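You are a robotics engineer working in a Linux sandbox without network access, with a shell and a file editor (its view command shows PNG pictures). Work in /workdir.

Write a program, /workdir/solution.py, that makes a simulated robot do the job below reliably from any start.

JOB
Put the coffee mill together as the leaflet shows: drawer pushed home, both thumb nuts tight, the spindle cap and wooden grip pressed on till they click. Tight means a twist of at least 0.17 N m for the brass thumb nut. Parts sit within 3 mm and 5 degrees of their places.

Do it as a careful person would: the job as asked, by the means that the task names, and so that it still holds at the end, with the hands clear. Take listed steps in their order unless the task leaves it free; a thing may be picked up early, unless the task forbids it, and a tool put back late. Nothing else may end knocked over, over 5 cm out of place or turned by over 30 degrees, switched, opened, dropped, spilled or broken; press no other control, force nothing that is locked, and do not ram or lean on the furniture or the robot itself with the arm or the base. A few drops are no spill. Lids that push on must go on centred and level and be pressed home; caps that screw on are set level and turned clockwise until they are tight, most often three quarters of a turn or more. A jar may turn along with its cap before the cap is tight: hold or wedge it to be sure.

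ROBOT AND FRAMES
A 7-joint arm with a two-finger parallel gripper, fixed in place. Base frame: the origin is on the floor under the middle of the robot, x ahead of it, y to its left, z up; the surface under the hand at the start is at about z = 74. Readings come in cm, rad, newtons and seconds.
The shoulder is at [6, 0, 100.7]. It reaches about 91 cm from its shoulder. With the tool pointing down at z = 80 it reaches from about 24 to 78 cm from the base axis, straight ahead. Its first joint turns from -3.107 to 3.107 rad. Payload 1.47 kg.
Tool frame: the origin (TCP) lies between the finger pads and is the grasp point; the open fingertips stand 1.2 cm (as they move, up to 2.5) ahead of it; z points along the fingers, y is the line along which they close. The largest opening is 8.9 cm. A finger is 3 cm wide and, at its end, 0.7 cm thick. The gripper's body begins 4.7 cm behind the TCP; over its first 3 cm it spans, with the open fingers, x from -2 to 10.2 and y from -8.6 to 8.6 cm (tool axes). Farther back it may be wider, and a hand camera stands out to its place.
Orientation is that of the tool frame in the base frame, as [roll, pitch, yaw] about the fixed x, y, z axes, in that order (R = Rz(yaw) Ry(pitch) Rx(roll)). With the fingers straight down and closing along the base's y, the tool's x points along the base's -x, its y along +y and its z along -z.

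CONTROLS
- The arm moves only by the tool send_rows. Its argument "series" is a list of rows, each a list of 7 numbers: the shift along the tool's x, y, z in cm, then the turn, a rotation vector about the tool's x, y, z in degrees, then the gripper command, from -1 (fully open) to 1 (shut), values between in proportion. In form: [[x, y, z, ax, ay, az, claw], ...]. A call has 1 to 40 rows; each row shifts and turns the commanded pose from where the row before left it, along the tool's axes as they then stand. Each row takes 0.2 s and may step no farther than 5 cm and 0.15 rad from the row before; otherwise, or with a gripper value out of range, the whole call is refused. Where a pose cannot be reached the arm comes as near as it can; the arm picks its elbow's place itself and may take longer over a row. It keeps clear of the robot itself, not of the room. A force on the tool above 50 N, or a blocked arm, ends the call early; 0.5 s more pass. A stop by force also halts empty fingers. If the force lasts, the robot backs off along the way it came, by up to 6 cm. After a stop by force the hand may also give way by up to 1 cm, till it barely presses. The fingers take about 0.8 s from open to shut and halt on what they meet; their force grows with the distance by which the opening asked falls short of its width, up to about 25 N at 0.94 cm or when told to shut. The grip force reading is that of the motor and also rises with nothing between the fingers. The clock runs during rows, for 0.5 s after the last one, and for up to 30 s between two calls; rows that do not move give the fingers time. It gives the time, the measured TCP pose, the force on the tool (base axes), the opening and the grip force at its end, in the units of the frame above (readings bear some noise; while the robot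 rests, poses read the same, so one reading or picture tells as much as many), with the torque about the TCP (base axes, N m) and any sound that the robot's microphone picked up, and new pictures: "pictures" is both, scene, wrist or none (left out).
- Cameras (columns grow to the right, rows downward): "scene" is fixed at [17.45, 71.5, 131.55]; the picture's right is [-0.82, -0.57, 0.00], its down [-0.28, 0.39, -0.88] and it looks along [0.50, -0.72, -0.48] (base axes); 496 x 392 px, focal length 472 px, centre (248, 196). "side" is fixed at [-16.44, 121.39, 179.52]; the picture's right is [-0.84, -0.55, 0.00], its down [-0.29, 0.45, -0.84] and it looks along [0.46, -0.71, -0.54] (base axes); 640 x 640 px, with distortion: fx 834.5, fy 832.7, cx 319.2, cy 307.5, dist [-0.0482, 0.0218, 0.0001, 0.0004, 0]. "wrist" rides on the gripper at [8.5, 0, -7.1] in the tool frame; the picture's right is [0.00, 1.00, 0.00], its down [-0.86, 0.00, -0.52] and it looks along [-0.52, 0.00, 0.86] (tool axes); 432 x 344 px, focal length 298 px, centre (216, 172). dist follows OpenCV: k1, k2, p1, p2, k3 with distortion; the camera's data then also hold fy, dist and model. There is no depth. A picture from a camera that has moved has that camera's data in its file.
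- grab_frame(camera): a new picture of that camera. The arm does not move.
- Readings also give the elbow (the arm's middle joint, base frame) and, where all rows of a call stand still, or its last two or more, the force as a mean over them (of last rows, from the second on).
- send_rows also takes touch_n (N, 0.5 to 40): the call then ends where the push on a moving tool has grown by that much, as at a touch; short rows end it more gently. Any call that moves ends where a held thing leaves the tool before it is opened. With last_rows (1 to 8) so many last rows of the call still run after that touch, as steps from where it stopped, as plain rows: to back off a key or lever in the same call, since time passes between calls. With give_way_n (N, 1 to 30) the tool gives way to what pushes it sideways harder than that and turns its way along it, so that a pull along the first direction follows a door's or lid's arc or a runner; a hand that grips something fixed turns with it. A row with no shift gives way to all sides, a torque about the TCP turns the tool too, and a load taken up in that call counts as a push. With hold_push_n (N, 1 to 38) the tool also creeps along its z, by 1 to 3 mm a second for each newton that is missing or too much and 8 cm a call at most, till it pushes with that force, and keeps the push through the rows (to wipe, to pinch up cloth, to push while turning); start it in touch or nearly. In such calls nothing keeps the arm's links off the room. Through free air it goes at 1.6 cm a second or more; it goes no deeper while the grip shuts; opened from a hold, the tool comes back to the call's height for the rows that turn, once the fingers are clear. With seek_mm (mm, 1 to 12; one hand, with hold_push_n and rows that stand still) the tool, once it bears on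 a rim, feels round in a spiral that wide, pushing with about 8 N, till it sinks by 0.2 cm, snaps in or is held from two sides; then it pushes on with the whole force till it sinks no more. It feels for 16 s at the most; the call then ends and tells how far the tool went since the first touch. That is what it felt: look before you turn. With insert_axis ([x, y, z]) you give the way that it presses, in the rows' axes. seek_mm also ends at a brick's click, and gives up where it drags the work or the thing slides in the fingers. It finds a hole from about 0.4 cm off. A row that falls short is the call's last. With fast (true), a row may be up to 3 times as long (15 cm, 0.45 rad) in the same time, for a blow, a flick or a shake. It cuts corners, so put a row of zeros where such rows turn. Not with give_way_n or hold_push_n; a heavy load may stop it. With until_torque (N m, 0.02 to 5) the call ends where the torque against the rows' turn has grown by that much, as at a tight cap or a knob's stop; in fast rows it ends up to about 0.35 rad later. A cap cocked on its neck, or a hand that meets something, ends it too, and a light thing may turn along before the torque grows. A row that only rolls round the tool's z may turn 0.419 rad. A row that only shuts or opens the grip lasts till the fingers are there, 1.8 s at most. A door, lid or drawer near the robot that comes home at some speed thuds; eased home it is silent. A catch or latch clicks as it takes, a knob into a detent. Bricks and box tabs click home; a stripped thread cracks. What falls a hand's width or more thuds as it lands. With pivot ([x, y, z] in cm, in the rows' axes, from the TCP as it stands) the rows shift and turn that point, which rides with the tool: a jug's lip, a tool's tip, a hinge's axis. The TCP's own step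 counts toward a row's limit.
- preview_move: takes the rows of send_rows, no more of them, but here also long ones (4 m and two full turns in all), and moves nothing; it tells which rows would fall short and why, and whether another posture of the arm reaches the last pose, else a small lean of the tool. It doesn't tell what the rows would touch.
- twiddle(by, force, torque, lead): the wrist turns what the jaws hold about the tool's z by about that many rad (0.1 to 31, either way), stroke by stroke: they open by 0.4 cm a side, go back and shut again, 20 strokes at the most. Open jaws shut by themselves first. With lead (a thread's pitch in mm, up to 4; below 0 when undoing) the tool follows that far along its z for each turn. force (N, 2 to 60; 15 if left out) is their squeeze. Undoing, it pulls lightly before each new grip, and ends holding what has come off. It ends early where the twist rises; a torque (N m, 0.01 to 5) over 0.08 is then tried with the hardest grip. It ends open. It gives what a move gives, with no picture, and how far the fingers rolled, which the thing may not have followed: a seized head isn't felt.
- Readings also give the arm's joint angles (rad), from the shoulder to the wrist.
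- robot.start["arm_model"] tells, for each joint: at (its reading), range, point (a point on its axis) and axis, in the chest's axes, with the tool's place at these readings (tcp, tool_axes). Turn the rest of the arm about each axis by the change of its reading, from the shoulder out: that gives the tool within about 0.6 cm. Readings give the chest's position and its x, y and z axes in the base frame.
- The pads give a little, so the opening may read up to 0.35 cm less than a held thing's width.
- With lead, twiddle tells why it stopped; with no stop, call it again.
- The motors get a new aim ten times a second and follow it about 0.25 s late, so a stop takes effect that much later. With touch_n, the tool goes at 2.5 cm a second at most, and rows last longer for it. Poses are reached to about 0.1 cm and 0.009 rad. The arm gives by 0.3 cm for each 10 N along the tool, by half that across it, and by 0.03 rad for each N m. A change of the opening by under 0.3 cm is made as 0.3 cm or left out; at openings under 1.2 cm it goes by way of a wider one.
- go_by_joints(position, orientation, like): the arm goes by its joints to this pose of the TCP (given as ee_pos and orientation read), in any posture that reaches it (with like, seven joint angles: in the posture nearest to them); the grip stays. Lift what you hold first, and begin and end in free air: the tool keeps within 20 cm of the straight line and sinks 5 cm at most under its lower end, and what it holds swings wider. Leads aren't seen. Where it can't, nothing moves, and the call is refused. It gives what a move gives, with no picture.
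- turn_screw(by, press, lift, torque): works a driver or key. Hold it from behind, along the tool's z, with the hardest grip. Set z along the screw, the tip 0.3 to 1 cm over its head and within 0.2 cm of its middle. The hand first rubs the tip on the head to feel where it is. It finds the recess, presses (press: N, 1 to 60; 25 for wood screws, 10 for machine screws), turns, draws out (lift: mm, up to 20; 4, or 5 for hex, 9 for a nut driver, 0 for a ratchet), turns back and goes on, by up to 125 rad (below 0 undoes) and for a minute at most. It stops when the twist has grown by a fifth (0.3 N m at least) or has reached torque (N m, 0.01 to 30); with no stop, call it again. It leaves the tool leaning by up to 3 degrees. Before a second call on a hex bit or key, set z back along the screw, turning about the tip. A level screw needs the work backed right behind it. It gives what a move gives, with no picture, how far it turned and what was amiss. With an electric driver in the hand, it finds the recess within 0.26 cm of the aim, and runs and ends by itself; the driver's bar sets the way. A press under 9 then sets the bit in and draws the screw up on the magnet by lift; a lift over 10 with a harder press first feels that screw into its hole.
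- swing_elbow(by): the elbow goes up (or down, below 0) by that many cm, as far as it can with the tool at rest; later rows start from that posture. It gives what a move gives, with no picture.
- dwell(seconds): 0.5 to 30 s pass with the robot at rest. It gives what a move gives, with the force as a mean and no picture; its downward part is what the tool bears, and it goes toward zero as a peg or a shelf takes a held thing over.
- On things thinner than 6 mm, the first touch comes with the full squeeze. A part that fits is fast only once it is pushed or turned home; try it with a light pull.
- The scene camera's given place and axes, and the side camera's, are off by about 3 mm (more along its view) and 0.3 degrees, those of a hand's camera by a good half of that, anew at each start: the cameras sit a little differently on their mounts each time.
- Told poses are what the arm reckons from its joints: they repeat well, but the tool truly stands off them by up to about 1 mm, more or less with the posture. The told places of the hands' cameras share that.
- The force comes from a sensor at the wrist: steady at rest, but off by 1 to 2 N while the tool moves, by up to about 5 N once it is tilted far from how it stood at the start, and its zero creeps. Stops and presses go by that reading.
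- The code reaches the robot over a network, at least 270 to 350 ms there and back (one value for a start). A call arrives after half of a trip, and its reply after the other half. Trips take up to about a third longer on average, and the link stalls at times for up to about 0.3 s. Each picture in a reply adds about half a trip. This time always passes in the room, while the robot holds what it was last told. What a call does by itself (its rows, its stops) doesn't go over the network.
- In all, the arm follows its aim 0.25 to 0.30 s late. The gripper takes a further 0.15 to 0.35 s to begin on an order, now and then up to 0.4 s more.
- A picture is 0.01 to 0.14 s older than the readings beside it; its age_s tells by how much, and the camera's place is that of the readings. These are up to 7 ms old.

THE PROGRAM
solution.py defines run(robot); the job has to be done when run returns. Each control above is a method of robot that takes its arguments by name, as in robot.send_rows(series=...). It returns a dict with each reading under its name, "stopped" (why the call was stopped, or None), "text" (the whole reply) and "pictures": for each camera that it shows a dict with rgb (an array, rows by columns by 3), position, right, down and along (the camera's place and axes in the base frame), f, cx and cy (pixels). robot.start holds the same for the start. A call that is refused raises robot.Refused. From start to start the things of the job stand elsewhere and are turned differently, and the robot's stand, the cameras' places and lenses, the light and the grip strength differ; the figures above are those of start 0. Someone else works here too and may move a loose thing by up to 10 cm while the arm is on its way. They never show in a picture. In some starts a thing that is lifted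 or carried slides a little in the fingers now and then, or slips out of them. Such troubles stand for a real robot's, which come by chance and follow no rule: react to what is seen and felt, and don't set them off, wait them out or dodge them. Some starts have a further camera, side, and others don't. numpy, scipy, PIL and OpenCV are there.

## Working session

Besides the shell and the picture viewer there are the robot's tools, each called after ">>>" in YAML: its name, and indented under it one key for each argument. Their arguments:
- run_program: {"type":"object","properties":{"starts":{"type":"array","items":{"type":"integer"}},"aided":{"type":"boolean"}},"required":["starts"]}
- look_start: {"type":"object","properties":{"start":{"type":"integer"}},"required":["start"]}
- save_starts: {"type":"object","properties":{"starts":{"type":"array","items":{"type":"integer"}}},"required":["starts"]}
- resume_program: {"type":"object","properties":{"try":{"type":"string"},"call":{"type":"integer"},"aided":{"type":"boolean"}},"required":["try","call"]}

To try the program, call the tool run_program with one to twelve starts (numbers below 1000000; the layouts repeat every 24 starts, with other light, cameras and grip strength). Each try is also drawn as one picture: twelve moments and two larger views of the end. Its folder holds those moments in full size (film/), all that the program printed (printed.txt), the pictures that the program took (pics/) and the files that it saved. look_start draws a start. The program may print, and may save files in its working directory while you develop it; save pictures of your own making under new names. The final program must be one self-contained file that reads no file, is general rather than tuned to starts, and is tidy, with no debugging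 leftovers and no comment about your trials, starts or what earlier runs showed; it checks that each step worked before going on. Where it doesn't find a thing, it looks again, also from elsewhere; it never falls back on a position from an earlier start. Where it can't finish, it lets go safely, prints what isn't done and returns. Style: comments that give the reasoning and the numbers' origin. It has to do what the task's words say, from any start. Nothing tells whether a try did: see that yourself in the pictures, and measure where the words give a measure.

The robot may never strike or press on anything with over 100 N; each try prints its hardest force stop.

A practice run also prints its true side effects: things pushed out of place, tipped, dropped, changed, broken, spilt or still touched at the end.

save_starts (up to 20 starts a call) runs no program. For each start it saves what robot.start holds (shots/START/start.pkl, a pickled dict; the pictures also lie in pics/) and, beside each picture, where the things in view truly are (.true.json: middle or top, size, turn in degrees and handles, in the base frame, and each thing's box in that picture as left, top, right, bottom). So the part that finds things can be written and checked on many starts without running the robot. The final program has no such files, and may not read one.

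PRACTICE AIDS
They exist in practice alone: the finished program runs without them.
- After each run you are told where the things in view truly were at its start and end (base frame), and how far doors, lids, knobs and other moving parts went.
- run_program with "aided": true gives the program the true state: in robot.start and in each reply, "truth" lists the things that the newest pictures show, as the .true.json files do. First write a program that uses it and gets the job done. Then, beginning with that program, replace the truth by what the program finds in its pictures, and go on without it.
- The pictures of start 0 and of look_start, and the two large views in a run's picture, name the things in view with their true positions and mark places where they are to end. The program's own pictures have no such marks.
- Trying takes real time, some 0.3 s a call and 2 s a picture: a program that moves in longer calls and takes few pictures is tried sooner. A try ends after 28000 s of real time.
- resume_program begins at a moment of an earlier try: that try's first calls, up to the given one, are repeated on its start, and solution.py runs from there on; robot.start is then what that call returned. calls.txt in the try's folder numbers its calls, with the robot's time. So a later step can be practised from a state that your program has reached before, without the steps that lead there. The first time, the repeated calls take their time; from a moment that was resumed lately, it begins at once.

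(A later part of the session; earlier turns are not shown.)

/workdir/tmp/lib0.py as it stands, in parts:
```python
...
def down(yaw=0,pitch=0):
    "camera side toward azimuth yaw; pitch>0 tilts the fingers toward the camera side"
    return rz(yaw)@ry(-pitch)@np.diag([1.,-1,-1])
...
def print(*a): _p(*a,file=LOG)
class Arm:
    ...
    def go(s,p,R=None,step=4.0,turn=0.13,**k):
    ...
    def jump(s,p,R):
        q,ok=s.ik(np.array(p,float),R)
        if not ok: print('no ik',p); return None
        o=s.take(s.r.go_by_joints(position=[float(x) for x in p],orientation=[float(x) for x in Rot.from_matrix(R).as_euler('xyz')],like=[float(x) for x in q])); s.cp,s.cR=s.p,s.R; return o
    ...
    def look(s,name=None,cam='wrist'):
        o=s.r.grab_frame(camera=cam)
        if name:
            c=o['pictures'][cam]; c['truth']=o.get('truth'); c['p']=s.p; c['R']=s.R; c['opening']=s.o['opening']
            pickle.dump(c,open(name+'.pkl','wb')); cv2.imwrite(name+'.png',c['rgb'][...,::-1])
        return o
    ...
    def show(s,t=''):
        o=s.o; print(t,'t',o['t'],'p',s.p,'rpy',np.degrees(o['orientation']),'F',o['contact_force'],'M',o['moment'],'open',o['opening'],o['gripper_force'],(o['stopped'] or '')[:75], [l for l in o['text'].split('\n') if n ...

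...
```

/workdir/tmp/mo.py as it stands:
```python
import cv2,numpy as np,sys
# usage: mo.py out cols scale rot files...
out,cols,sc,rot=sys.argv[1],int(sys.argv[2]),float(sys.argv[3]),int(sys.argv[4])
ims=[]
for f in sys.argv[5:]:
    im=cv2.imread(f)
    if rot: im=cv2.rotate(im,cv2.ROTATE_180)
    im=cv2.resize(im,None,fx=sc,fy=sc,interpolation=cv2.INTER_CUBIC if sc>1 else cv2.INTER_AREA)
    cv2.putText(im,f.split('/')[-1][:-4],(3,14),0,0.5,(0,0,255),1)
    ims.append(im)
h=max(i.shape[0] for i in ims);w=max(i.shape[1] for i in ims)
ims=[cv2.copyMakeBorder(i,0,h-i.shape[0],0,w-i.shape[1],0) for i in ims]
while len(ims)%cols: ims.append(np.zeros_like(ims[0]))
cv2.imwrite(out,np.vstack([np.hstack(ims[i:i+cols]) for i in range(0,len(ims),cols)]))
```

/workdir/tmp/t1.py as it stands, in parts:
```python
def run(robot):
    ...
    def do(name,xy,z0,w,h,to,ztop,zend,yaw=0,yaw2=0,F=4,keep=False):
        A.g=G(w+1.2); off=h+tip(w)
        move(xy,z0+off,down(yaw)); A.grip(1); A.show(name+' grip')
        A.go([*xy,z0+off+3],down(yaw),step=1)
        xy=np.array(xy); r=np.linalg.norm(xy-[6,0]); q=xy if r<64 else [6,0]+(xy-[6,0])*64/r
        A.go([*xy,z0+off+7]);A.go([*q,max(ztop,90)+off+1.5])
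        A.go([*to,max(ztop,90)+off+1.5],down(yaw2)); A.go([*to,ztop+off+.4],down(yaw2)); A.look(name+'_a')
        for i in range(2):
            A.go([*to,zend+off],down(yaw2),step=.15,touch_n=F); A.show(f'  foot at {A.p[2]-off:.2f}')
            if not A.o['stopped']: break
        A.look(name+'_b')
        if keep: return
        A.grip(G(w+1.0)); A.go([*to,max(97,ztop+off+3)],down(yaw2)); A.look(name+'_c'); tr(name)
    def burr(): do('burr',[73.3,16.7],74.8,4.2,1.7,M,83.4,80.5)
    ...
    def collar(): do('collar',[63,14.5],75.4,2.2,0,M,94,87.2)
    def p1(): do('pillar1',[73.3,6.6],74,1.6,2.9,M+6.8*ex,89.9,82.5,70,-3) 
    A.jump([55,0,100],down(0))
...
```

```bash
cd /workdir; d=$(ls -d runs/* | tail -1); cut -c1-220 $d/log.txt; tail -1 $d/calls.txt; cd $d; python3 ../../tmp/mo.py ../../tmp/z.png 5 0.9 0 spindle*.png spring*.png collar*.png
```

```text
burr grip t 15.1 p [73.31 16.67 78.92] rpy [-179.79    0.      0.  ] F [-1.2, -0.5, 1.5] M [0.05, 0.04, 0.02] open 4.21 27.4  ['mean force: [-0.18, -0.09, 0.09]']
  foot at 83.19 t 27.7 p [68.89 -6.41 87.27] rpy [-179.91   -0.11    0.  ] F [-0.7, -0.1, -1.1] M [0.03, -0.01, 0.0] open 4.21 27.7 stopped in row 6: the force on the tool changed by as much as was asked; th []
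  foot at 81.88 t 31.2 p [68.89 -6.42 85.96] rpy [-179.91   -0.23    0.  ] F [-0.1, 0.0, 0.7] M [0.03, 0.0, 0.0] open 4.21 27.2 stopped in row 13: the force on the tool changed by as much as was asked; t []
    [('coffee mill', [68.6, -6.4, 81.9], -93.0, 0), ('ring burr', [68.9, -6.4, 83.1], 145.0, 0), ('mill spindle', [69.5, 10.5, 81.4], -90.0, 0)]
spindle grip t 43.6 p [69.47 10.41 84.34] rpy [-179.79    0.11   -0.11] F [0.1, 0.5, 0.1] M [0.07, 0.02, 0.0] open 0.81 28.3  ['mean force: [0.03, 0.32, -0.01]']
  foot at 86.04 t 55.5 p [69.22 -6.46 95.56] rpy [-180.02   -1.32   -2.92] F [-0.2, 0.5, 0.5] M [0.02, -0.05, -0.01] open 0.68 28.0 stopped in row 4: the force on the tool changed by as much as was asked; th []
  foot at 86.05 t 57.2 p [69.27 -6.46 95.57] rpy [-180.02   -1.32   -2.92] F [0.3, 0.6, 0.5] M [-0.01, -0.08, -0.01] open 0.68 27.7 stopped in row 4: the force on the tool changed by as much as was asked; th []
    [('coffee mill', [68.6, -6.4, 81.9], -93.0, 0), ('mill spindle', [70.7, -7.3, 87.2], -124.0, 31)]
spring grip t 70.8 p [61.98 26.2  77.67] rpy [179.91  -0.57   0.17] F [0.1, 0.4, 0.1] M [-0.05, 0.02, 0.0] open 1.61 27.9  ['mean force: [0.06, 0.31, 0.04]']
  foot at 87.16 t 93.3 p [68.86 -6.39 90.11] rpy [-179.97   -0.23    0.23] F [0.0, 0.2, 0.3] M [-0.02, 0.0, 0.0] open 1.61 28.4  []
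    [('coffee mill', [68.6, -6.4, 81.9], -93.0, 0), ('mill spindle', [70.7, -7.3, 87.2], -124.0, 31), ('coil spring', [52.2, -1.1, 74.8], -141.0, 90), ('spring collar', [63.0, 14.5, 75.8], -90.0, 0)]
collar grip t 105.8 p [62.91 14.47 78.  ] rpy [179.91   0.17   0.11] F [-0.1, 0.2, 0.1] M [-0.03, -0.01, 0.0] open 2.21 28.3  ['mean force: [-0.14, 0.23, 0.08]']
  foot at 87.04 t 126.1 p [68.91 -6.39 89.61] rpy [-179.79    0.     -0.4 ] F [-0.1, 0.6, 0.1] M [-0.08, 0.01, 0.0] open 2.21 28.3  []
    [('coffee mill', [68.6, -6.4, 81.9], -93.0, 0), ('mill spindle', [70.8, -7.3, 87.1], -124.0, 32), ('spring collar', [68.4, -5.8, 85.3], -100.0, 51)]
70 131.1 s grab_frame
```

View /workdir/tmp/z.png

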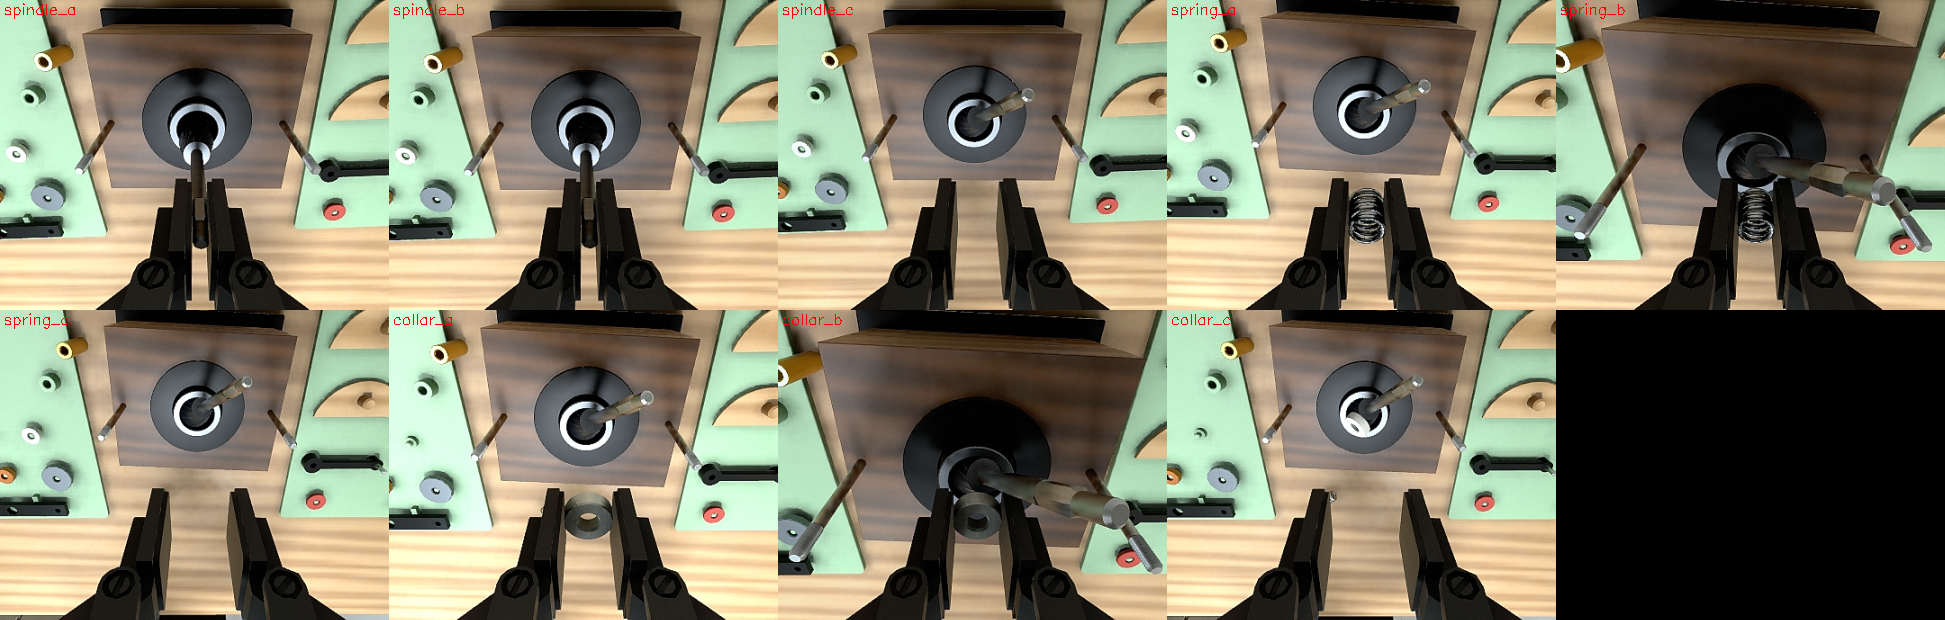

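```bash
cd /workdir; sed -n 14,34p runs/011_start13/calls.txt | tr '\n' ';'; cat > tmp/t2.py <<'E'
def run(robot):
    A=Arm(robot); A.g=1; A.show('start'); A.look('s0')
    p=A.p.copy()
    for k,dz in enumerate((.5,1,1.5,2,3,7)):
        A.go(p+[0,0,dz],step=1 if dz<4 else 4); A.show(f'up {dz}'); 
        if dz in(1.5,3,7): A.look(f's{k+1}')
    A.go([69.1,10.4,101]); A.show(); A.look('s8')
    A.go([68.9,-6.4,101],down(-3)); A.show(); A.look('s9')
E
cat tmp/lib0.py tmp/t2.py > solution.py; grep -n "43.6" runs/011_start13/calls.txt
```

```text
14 31.2 s send_rows;15 31.7 s grab_frame;16 33.5 s send_rows;17 35.0 s send_rows;18 35.5 s grab_frame;19 36.0 s grab_frame;20 38.0 s send_rows;21 40.0 s send_rows;22 41.9 s send_rows;23 43.6 s send_rows;24 45.2 s send_rows;25 47.1 s send_rows;26 49.5 s send_rows;27 51.7 s send_rows;28 53.1 s send_rows;29 53.5 s grab_frame;30 55.5 s send_rows;31 57.2 s send_rows;32 57.6 s grab_frame;33 60.2 s send_rows;34 61.3 s send_rows;23:23 43.6 s send_rows
```

>>> resume_program:
  try: "011_start13"
  call: 23
  aided: true

```text
start 13: the program ran to its end; ended at 59 s after 14 calls; force stops 0; side effects: mill spindle is still touched; picture: runs/012_start13/film.png
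truly, at the start (base frame, cm): coffee mill middle [68.6, -6.4, 81.9], turned -93.0 degrees; ring burr middle [73.3, 16.7, 76.1], turned 145.0 degrees; mill spindle middle [69.5, 10.5, 81.4], turned -90.0 degrees; coil spring middle [61.9, 26.2, 75.8], turned 46.0 degrees; spring collar middle [63.0, 14.5, 75.8], turned -90.0 degrees; bean hopper middle [72.3, 27.8, 76.9], turned -90.0 degrees; brass pillar middle [70.6, 38.7, 76.3], turned 28.0 degrees; hopper lid middle [75.1, -26.2, 75.9], turned -90.0 degrees; brass pillar middle [73.3, 6.6, 76.3], turned 100.0 degrees; hopper lid middle [67.3, -26.2, 75.9], turned -90.0 degrees; iron bridge middle [51.0, 21.0, 76.0], turned -90.0 degrees; bearing bush middle [57.0, 20.0, 75.5], turned -90.0 degrees; setting wheel middle [56.5, 13.0, 75.8], turned -90.0 degrees; fibre washer middle [52.0, -24.0, 75.7], turned -90.0 degrees; crank handle middle [58.5, -26.0, 76.4], turned -90.0 degrees; mill drawer middle [70.7, -39.4, 77.2], turned 85.0 degrees
truly, at the end (base frame, cm): coffee mill middle [68.6, -6.4, 81.9], turned -93.0 degrees; ring burr middle [68.9, -6.4, 83.1], turned 145.0 degrees; mill spindle middle [68.4, -6.4, 94.4], turned -124.0 degrees; coil spring middle [61.9, 26.2, 75.8], turned 46.0 degrees; spring collar middle [63.0, 14.5, 75.8], turned -90.0 degrees; bean hopper middle [72.3, 27.8, 76.9], turned -90.0 degrees; brass pillar middle [70.6, 38.7, 76.3], turned 28.0 degrees; hopper lid middle [75.1, -26.2, 75.9], turned -90.0 degrees; brass pillar middle [73.3, 6.6, 76.3], turned 100.0 degrees; hopper lid middle [67.3, -26.2, 75.9], turned -90.0 degrees; iron bridge middle [51.0, 21.0, 76.0], turned -90.0 degrees; bearing bush middle [57.0, 20.0, 75.5], turned -90.0 degrees; setting wheel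 middle [56.5, 13.0, 75.8], turned -90.0 degrees; fibre washer middle [52.0, -24.0, 75.7], turned -90.0 degrees; crank handle middle [58.5, -26.0, 76.4], turned -90.0 degrees; mill drawer middle [70.7, -39.4, 77.2], turned 85.0 degrees
```

```bash
cd /workdir; d=$(ls -d runs/* | tail -1); cut -c1-260 $d/log.txt; cd $d; python3 ../../tmp/mo.py ../../tmp/z.png 6 0.75 0 s?.png
```

```text
start t 43.6 p [69.47 10.42 84.34] rpy [-179.79    0.11   -0.11] F [0.1, 0.5, 0.1] M [0.07, 0.02, 0.0] open 0.81 27.5  ['mean force: [0.03, 0.32, -0.01]']
up 0.5 t 45.4 p [69.46 10.44 84.81] rpy [-179.97    0.11   -0.11] F [0.0, 0.0, -1.1] M [-0.01, 0.0, 0.0] open 0.81 27.9  []
up 1 t 46.5 p [69.42 10.43 85.29] rpy [-179.97    0.11   -0.11] F [-0.2, 0.2, -0.9] M [-0.03, -0.02, 0.0] open 0.81 28.4  []
up 1.5 t 47.7 p [69.48 10.42 85.88] rpy [-179.91    0.     -0.11] F [0.1, 0.2, -1.1] M [-0.03, 0.03, 0.0] open 0.81 28.3  []
up 2 t 49.4 p [69.46 10.42 86.31] rpy [-179.91    0.11   -0.11] F [-0.4, 0.2, -1.3] M [-0.03, -0.04, 0.0] open 0.81 27.6  []
up 3 t 50.8 p [69.52 10.43 87.43] rpy [-179.91    0.     -0.11] F [-0.4, -0.2, -0.3] M [0.04, -0.05, -0.01] open 0.83 0.0  []
up 7 t 53.4 p [69.46 10.44 91.19] rpy [-179.97    0.11   -0.11] F [-0.2, -0.2, -0.8] M [0.03, -0.03, 0.0] open 0.81 27.6  []
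 t 56.0 p [ 69.03  10.49 101.04] rpy [-179.97    0.     -0.11] F [-0.3, 0.4, -0.6] M [-0.06, -0.03, 0.0] open 0.81 28.4  []
 t 58.6 p [ 68.93  -6.3  100.97] rpy [-179.68    0.11   -2.81] F [-0.1, 0.6, -0.4] M [-0.09, -0.01, 0.01] open 0.68 28.3  []
```

View /workdir/tmp/z.png

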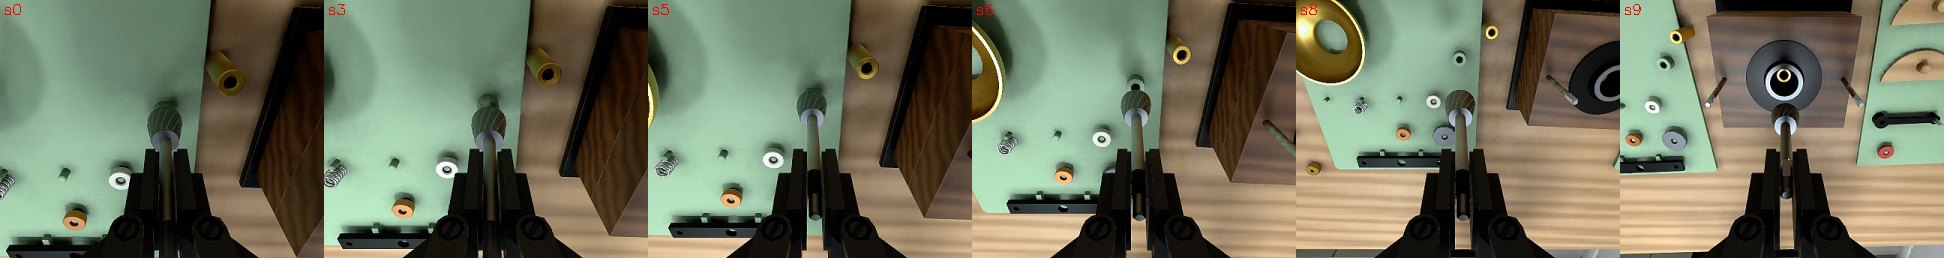

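```bash
cd /workdir
python3 - <<'E'
s=open('/workdir/tmp/t1.py').read()
s=s[:s.index("    def p1()")]+'''    def p1(): do('pillar1',[73.3,6.6],74,1.6,2.9,M+6.8*ex,89.9,82.5,130,-3)
    A.jump([55,0,100],down(0))
    for f in (burr,spindle,spring,collar): f()
'''
s=s.replace("        A.look(name+'_b')\n","        A.look(name+'_b')\n        if abs(A.o['opening']-w)>.08: print('SLIP');1/0\n")
open('/workdir/tmp/t1.py','w').write(s)
E
cat tmp/lib0.py tmp/t1.py > solution.py
```

```text
(no output)
```

>>> run_program:
  starts: [37,61,85]
  aided: true

```text
start 37: the program ran to its end; ended at 137 s after 70 calls; force stops 0; side effects: none; picture: runs/013_start37/film.png
truly, at the start (base frame, cm): coffee mill middle [68.6, -6.4, 81.9], turned -93.0 degrees; ring burr middle [73.3, 16.7, 76.1], turned 145.0 degrees; mill spindle middle [69.5, 10.5, 81.4], turned -90.0 degrees; coil spring middle [61.9, 26.2, 75.8], turned 46.0 degrees; spring collar middle [63.0, 14.5, 75.8], turned -90.0 degrees; bean hopper middle [72.3, 27.8, 76.9], turned -90.0 degrees; brass pillar middle [70.6, 38.7, 76.3], turned 28.0 degrees; hopper lid middle [75.1, -26.2, 75.9], turned -90.0 degrees; brass pillar middle [73.3, 6.6, 76.3], turned 100.0 degrees; hopper lid middle [67.3, -26.2, 75.9], turned -90.0 degrees; iron bridge middle [51.0, 21.0, 76.0], turned -90.0 degrees; bearing bush middle [57.0, 20.0, 75.5], turned -90.0 degrees; setting wheel middle [56.5, 13.0, 75.8], turned -90.0 degrees; fibre washer middle [52.0, -24.0, 75.7], turned -90.0 degrees; crank handle middle [58.5, -26.0, 76.4], turned -90.0 degrees; mill drawer middle [70.7, -39.4, 77.2], turned 85.0 degrees
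truly, at the end (base frame, cm): coffee mill middle [68.6, -6.4, 81.9], turned -93.0 degrees; ring burr middle [68.9, -6.4, 83.1], turned 149.0 degrees; mill spindle middle [68.9, -6.4, 86.6], turned -93.0 degrees; coil spring middle [68.9, -6.5, 85.4], turned 44.0 degrees; spring collar middle [68.9, -6.4, 86.8], turned -88.0 degrees; bean hopper middle [72.3, 27.8, 76.9], turned -90.0 degrees; brass pillar middle [70.6, 38.7, 76.3], turned 28.0 degrees; hopper lid middle [75.1, -26.2, 75.9], turned -90.0 degrees; brass pillar middle [73.3, 6.6, 76.3], turned 100.0 degrees; hopper lid middle [67.3, -26.2, 75.9], turned -90.0 degrees; iron bridge middle [51.0, 21.0, 76.0], turned -90.0 degrees; bearing bush middle [57.0, 20.0, 75.5], turned -90.0 degrees; setting wheel middle [56.5, 13.0, 75.8], turned -90.0 degrees; fibre washer middle [52.0, -24.0, 75.7], turned -90.0 degrees; crank handle middle [58.5, -26.0, 76.4], turned -90.0 degrees; mill drawer middle [70.7, -39.4, 77.2], turned 85.0 degrees

start 61: the program crashed; ended at 118 s after 66 calls; force stops 0; side effects: mill spindle is still touched; picture: runs/013_start61/film.png
truly, at the start (base frame, cm): coffee mill middle [68.6, -6.4, 81.9], turned -93.0 degrees; ring burr middle [73.3, 16.7, 76.1], turned 145.0 degrees; mill spindle middle [69.5, 10.5, 81.4], turned -90.0 degrees; coil spring middle [61.9, 26.2, 75.8], turned 46.0 degrees; spring collar middle [63.0, 14.5, 75.8], turned -90.0 degrees; bean hopper middle [72.3, 27.8, 76.9], turned -90.0 degrees; brass pillar middle [70.6, 38.7, 76.3], turned 28.0 degrees; hopper lid middle [75.1, -26.2, 75.9], turned -90.0 degrees; brass pillar middle [73.3, 6.6, 76.3], turned 100.0 degrees; hopper lid middle [67.3, -26.2, 75.9],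 turned -90.0 degrees; iron bridge middle [51.0, 21.0, 76.0], turned -90.0 degrees; bearing bush middle [57.0, 20.0, 75.5], turned -90.0 degrees; setting wheel middle [56.5, 13.0, 75.8], turned -90.0 degrees; fibre washer middle [52.0, -24.0, 75.7], turned -90.0 degrees; crank handle middle [58.5, -26.0, 76.4], turned -90.0 degrees; mill drawer middle [70.7, -39.4, 77.2], turned 85.0 degrees
truly, at the end (base frame, cm): coffee mill middle [68.6, -6.4, 81.9], turned -93.0 degrees; ring burr middle [68.8, -6.4, 83.1], turned 145.0 degrees; mill spindle middle [68.9, -6.4, 86.7], turned -93.0 degrees; coil spring middle [68.9, -6.5, 85.4], turned 58.0 degrees; spring collar middle [63.0, 14.6, 75.8], turned -112.0 degrees; bean hopper middle [72.3, 27.8, 76.9], turned -90.0 degrees; brass pillar middle [70.6, 38.7, 76.3], turned 28.0 degrees; hopper lid middle [75.1, -26.2, 75.9], turned -90.0 degrees; brass pillar middle [73.3, 6.6, 76.3], turned 100.0 degrees; hopper lid middle [67.3, -26.2, 75.9], turned -90.0 degrees; iron bridge middle [51.0, 21.0, 76.0], turned -90.0 degrees; bearing bush middle [57.0, 20.0, 75.5], turned -90.0 degrees; setting wheel middle [56.5, 13.0, 75.8], turned -90.0 degrees; fibre washer middle [52.0, -24.0, 75.7], turned -90.0 degrees; crank handle middle [58.5, -26.0, 76.4], turned -90.0 degrees; mill drawer middle [70.7, -39.4, 77.2], turned 85.0 degrees
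Traceback (most recent call last):
  File "solution.py", line 116, in run
    for f in (burr,spindle,spring,collar): f()
                                           ~^^
  File "solution.py", line 113, in collar
    def collar(): do('collar',[63,14.5],75.4,2.2,0,M,94,87.2)
                  ~~^^^^^^^^^^^^^^^^^^^^^^^^^^^^^^^^^^^^^^^^^
  File "solution.py", line 107, in do
    if abs(A.o['opening']-w)>.08: print('SLIP');1/0
                                                ~^~
ZeroDivisionError: division by zero

start 85: the program ran to its end; ended at 129 s after 70 calls; force stops 0; side effects: none; picture: runs/013_start85/film.png
truly, at the start (base frame, cm): coffee mill middle [68.6, -6.4, 81.9], turned -93.0 degrees; ring burr middle [73.3, 16.7, 76.1], turned 145.0 degrees; mill spindle middle [69.5, 10.5, 81.4], turned -90.0 degrees; coil spring middle [61.9, 26.2, 75.8], turned 46.0 degrees; spring collar middle [63.0, 14.5, 75.8], turned -90.0 degrees; bean hopper middle [72.3, 27.8, 76.9], turned -90.0 degrees; brass pillar middle [70.6, 38.7, 76.3], turned 28.0 degrees; hopper lid middle [75.1, -26.2, 75.9], turned -90.0 degrees; brass pillar middle [73.3, 6.6, 76.3], turned 100.0 degrees; hopper lid middle [67.3, -26.2, 75.9], turned -90.0 degrees; iron bridge middle [51.0, 21.0, 76.0], turned -90.0 degrees; bearing bush middle [57.0, 20.0, 75.5], turned -90.0 degrees; setting wheel middle [56.5, 13.0, 75.8], turned -90.0 degrees; fibre washer middle [52.0, -24.0, 75.7], turned -90.0 degrees; crank handle middle [58.5, -26.0, 76.4], turned -90.0 degrees; mill drawer middle [70.7, -39.4, 77.2], turned 85.0 degrees
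truly, at the end (base frame, cm): coffee mill middle [68.6, -6.4, 81.9], turned -93.0 degrees; ring burr middle [68.8, -6.3, 83.1], turned 145.0 degrees; mill spindle middle [68.8, -6.4, 86.6], turned -93.0 degrees; coil spring middle [68.8, -6.3, 85.4], turned 47.0 degrees; spring collar middle [68.9, -6.4, 86.8], turned -89.0 degrees; bean hopper middle [72.3, 27.8, 76.9], turned -90.0 degrees; brass pillar middle [70.6, 38.7, 76.3], turned 28.0 degrees; hopper lid middle [75.1, -26.2, 75.9], turned -90.0 degrees; brass pillar middle [73.3, 6.6, 76.3], turned 100.0 degrees; hopper lid middle [67.3, -26.2, 75.9], turned -90.0 degrees; iron bridge middle [51.0, 21.0, 76.0], turned -90.0 degrees; bearing bush middle [57.0, 20.0, 75.5], turned -90.0 degrees; setting wheel middle [56.5, 13.0, 75.8], turned -90.0 degrees; fibre washer middle [52.0, -24.0, 75.7], turned -90.0 degrees; crank handle middle [58.5, -26.0, 76.4], turned -90.0 degrees; mill drawer middle [70.7, -39.4, 77.2], turned 85.0 degrees
```

```bash
cd /workdir; for d in $(ls -d runs/* | tail -3); do echo $d; grep -v grip $d/log.txt | sed 's/M \[[^]]*\]//' | cut -c1-190 ; tail -1 $d/calls.txt; done
```

```text
runs/013_start37
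  foot at 81.89 t 29.1 p [68.95 -6.38 85.97] rpy [-179.91    0.     -0.11] F [0.3, 0.3, 1.1]  open 4.16 27.3 stopped in row 17: the force on the tool changed by as much as was asked; t []
  foot at 81.89 t 30.8 p [68.95 -6.38 85.97] rpy [-179.91    0.     -0.11] F [0.1, 0.1, 1.3]  open 4.16 27.6 stopped in row 4: the force on the tool changed by as much as was asked; th []
    [('coffee mill', [68.6, -6.4, 81.9], -93.0, 0), ('ring burr', [68.9, -6.4, 83.1], 149.0, 0), ('mill spindle', [69.5, 10.5, 81.4], -90.0, 0)]
  foot at 81.31 t 61.1 p [68.92 -6.33 90.83] rpy [179.79   0.11  -2.69] F [0.0, 0.1, -0.6]  open 0.79 27.7 stopped in row 27: the force on the tool changed by as much as was asked; t []
  foot at 79.96 t 64.5 p [68.92 -6.31 89.48] rpy [179.79   0.    -2.69] F [-0.1, 0.1, 1.2]  open 0.79 27.7 stopped in row 12: the force on the tool changed by as much as was asked; t []
    [('coffee mill', [68.6, -6.4, 81.9], -93.0, 0), ('mill spindle', [68.9, -6.4, 86.6], -93.0, 0)]
  foot at 87.12 t 98.4 p [68.94 -6.46 90.07] rpy [-179.97   -0.11    0.  ] F [0.1, -0.3, 0.7]  open 1.61 28.2  []
    [('coffee mill', [68.6, -6.4, 81.9], -93.0, 0), ('mill spindle', [68.9, -6.4, 86.6], -93.0, 0), ('coil spring', [68.9, -6.5, 85.4], 44.0, 0), ('spring collar', [63.0, 14.5, 75.8], -90.0,
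  foot at 87.04 t 130.8 p [68.95 -6.32 89.61] rpy [-179.79    0.      0.  ] F [0.1, 0.0, 0.7]  open 2.2 28.1  []
    [('coffee mill', [68.6, -6.4, 81.9], -93.0, 0), ('mill spindle', [68.9, -6.4, 86.6], -93.0, 0), ('spring collar', [68.9, -6.4, 86.8], -88.0, 0)]
70 136.3 s grab_frame
runs/013_start61
  foot at 81.93 t 27.7 p [68.85 -6.4  86.01] rpy [179.68  -0.17  -0.23] F [0.3, 0.1, 0.1]  open 4.2 27.5 stopped in row 17: the force on the tool changed by as much as was asked; t []
  foot at 81.93 t 29.4 p [68.86 -6.4  86.01] rpy [179.68  -0.17  -0.23] F [0.1, 0.3, 0.1]  open 4.2 28.2 stopped in row 4: the force on the tool changed by as much as was asked; th []
    [('coffee mill', [68.6, -6.4, 81.9], -93.0, 0), ('ring burr', [68.8, -6.4, 83.1], 145.0, 0), ('mill spindle', [69.5, 10.5, 81.4], -90.0, 0)]
  foot at 81.38 t 55.6 p [68.95 -6.39 90.9 ] rpy [179.79   0.    -3.04] F [-0.1, 0.4, -1.4]  open 0.8 27.9 stopped in row 26: the force on the tool changed by as much as was asked; t []
  foot at 80.00 t 59.2 p [68.92 -6.36 89.52] rpy [179.79   0.    -3.04] F [-0.4, -0.1, 0.1]  open 0.8 27.9 stopped in row 14: the force on the tool changed by as much as was asked; t []
    [('coffee mill', [68.6, -6.4, 81.9], -93.0, 0), ('mill spindle', [68.9, -6.4, 86.6], -93.0, 0)]
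  foot at 90.55 t 88.0 p [69.04 -6.43 93.5 ] rpy [179.91  -0.11   0.  ] F [-0.1, -0.1, 0.4]  open 1.6 27.9 stopped in row 29: the force on the tool changed by as much as was asked; t []
  foot at 90.56 t 89.8 p [69.07 -6.44 93.51] rpy [179.91  -0.11   0.  ] F [0.1, 0.1, 0.3]  open 1.6 27.5 stopped in row 4: the force on the tool changed by as much as was asked; th []
    [('coffee mill', [68.6, -6.4, 81.9], -93.0, 0), ('mill spindle', [68.9, -6.4, 86.6], -93.0, 0), ('coil spring', [68.8, -6.5, 85.4], 58.0, 0), ('spring collar', [63.0, 14.5, 75.8], -90.0,
  foot at 93.17 t 115.8 p [68.92 -6.42 95.74] rpy [179.97  -0.17   0.11] F [0.0, 0.3, 0.2]  open 0.0 22.7 stopped in row 13: the force on the tool changed by as much as was asked; t []
  foot at 93.17 t 117.6 p [68.93 -6.42 95.74] rpy [179.97  -0.52   0.11] F [0.3, 0.3, 0.5]  open 0.0 22.2 stopped in row 4: the force on the tool changed by as much as was asked; th []
SLIP
66 118.0 s grab_frame
runs/013_start85
  foot at 81.89 t 26.9 p [68.91 -6.42 85.97] rpy [-179.91   -0.11   -0.11] F [0.1, -0.1, 0.6]  open 4.19 27.9 stopped in row 16: the force on the tool changed by as much as was asked; t []
  foot at 81.89 t 28.4 p [68.91 -6.42 85.97] rpy [-179.91   -0.11   -0.11] F [-0.2, 0.0, 0.7]  open 4.19 27.4 stopped in row 4: the force on the tool changed by as much as was asked; th []
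    [('coffee mill', [68.6, -6.4, 81.9], -93.0, 0), ('ring burr', [68.8, -6.3, 83.1], 145.0, 0), ('mill spindle', [69.5, 10.5, 81.4], -90.0, 0)]
  foot at 80.03 t 55.7 p [68.9  -6.45 89.55] rpy [-179.91    0.     -2.92] F [-0.6, -0.2, 0.0]  open 0.8 28.0 stopped in row 36: the force on the tool changed by as much as was asked; t []
  foot at 80.03 t 57.3 p [68.9  -6.45 89.55] rpy [-179.79    0.     -2.92] F [-0.5, 0.1, 0.1]  open 0.8 27.8 stopped in row 4: the force on the tool changed by as much as was asked; th []
    [('coffee mill', [68.6, -6.4, 81.9], -93.0, 0), ('mill spindle', [68.9, -6.3, 86.6], -93.0, 0)]
  foot at 87.11 t 92.8 p [69.01 -6.36 90.06] rpy [-179.68   -0.23    0.4 ] F [-0.3, 0.4, -0.3]  open 1.6 27.7  []
    [('coffee mill', [68.6, -6.4, 81.9], -93.0, 0), ('mill spindle', [68.9, -6.3, 86.6], -93.0, 0), ('coil spring', [68.8, -6.3, 85.4], 47.0, 0), ('spring collar', [63.0, 14.5, 75.8], -90.0,
  foot at 86.96 t 124.3 p [68.94 -6.38 89.53] rpy [179.91  -0.11   0.11] F [-0.3, 0.2, -0.2]  open 2.21 27.9  []
    [('coffee mill', [68.6, -6.4, 81.9], -93.0, 0), ('mill spindle', [68.8, -6.4, 86.6], -93.0, 0), ('spring collar', [68.9, -6.4, 86.8], -89.0, 0)]
70 128.9 s grab_frame
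```

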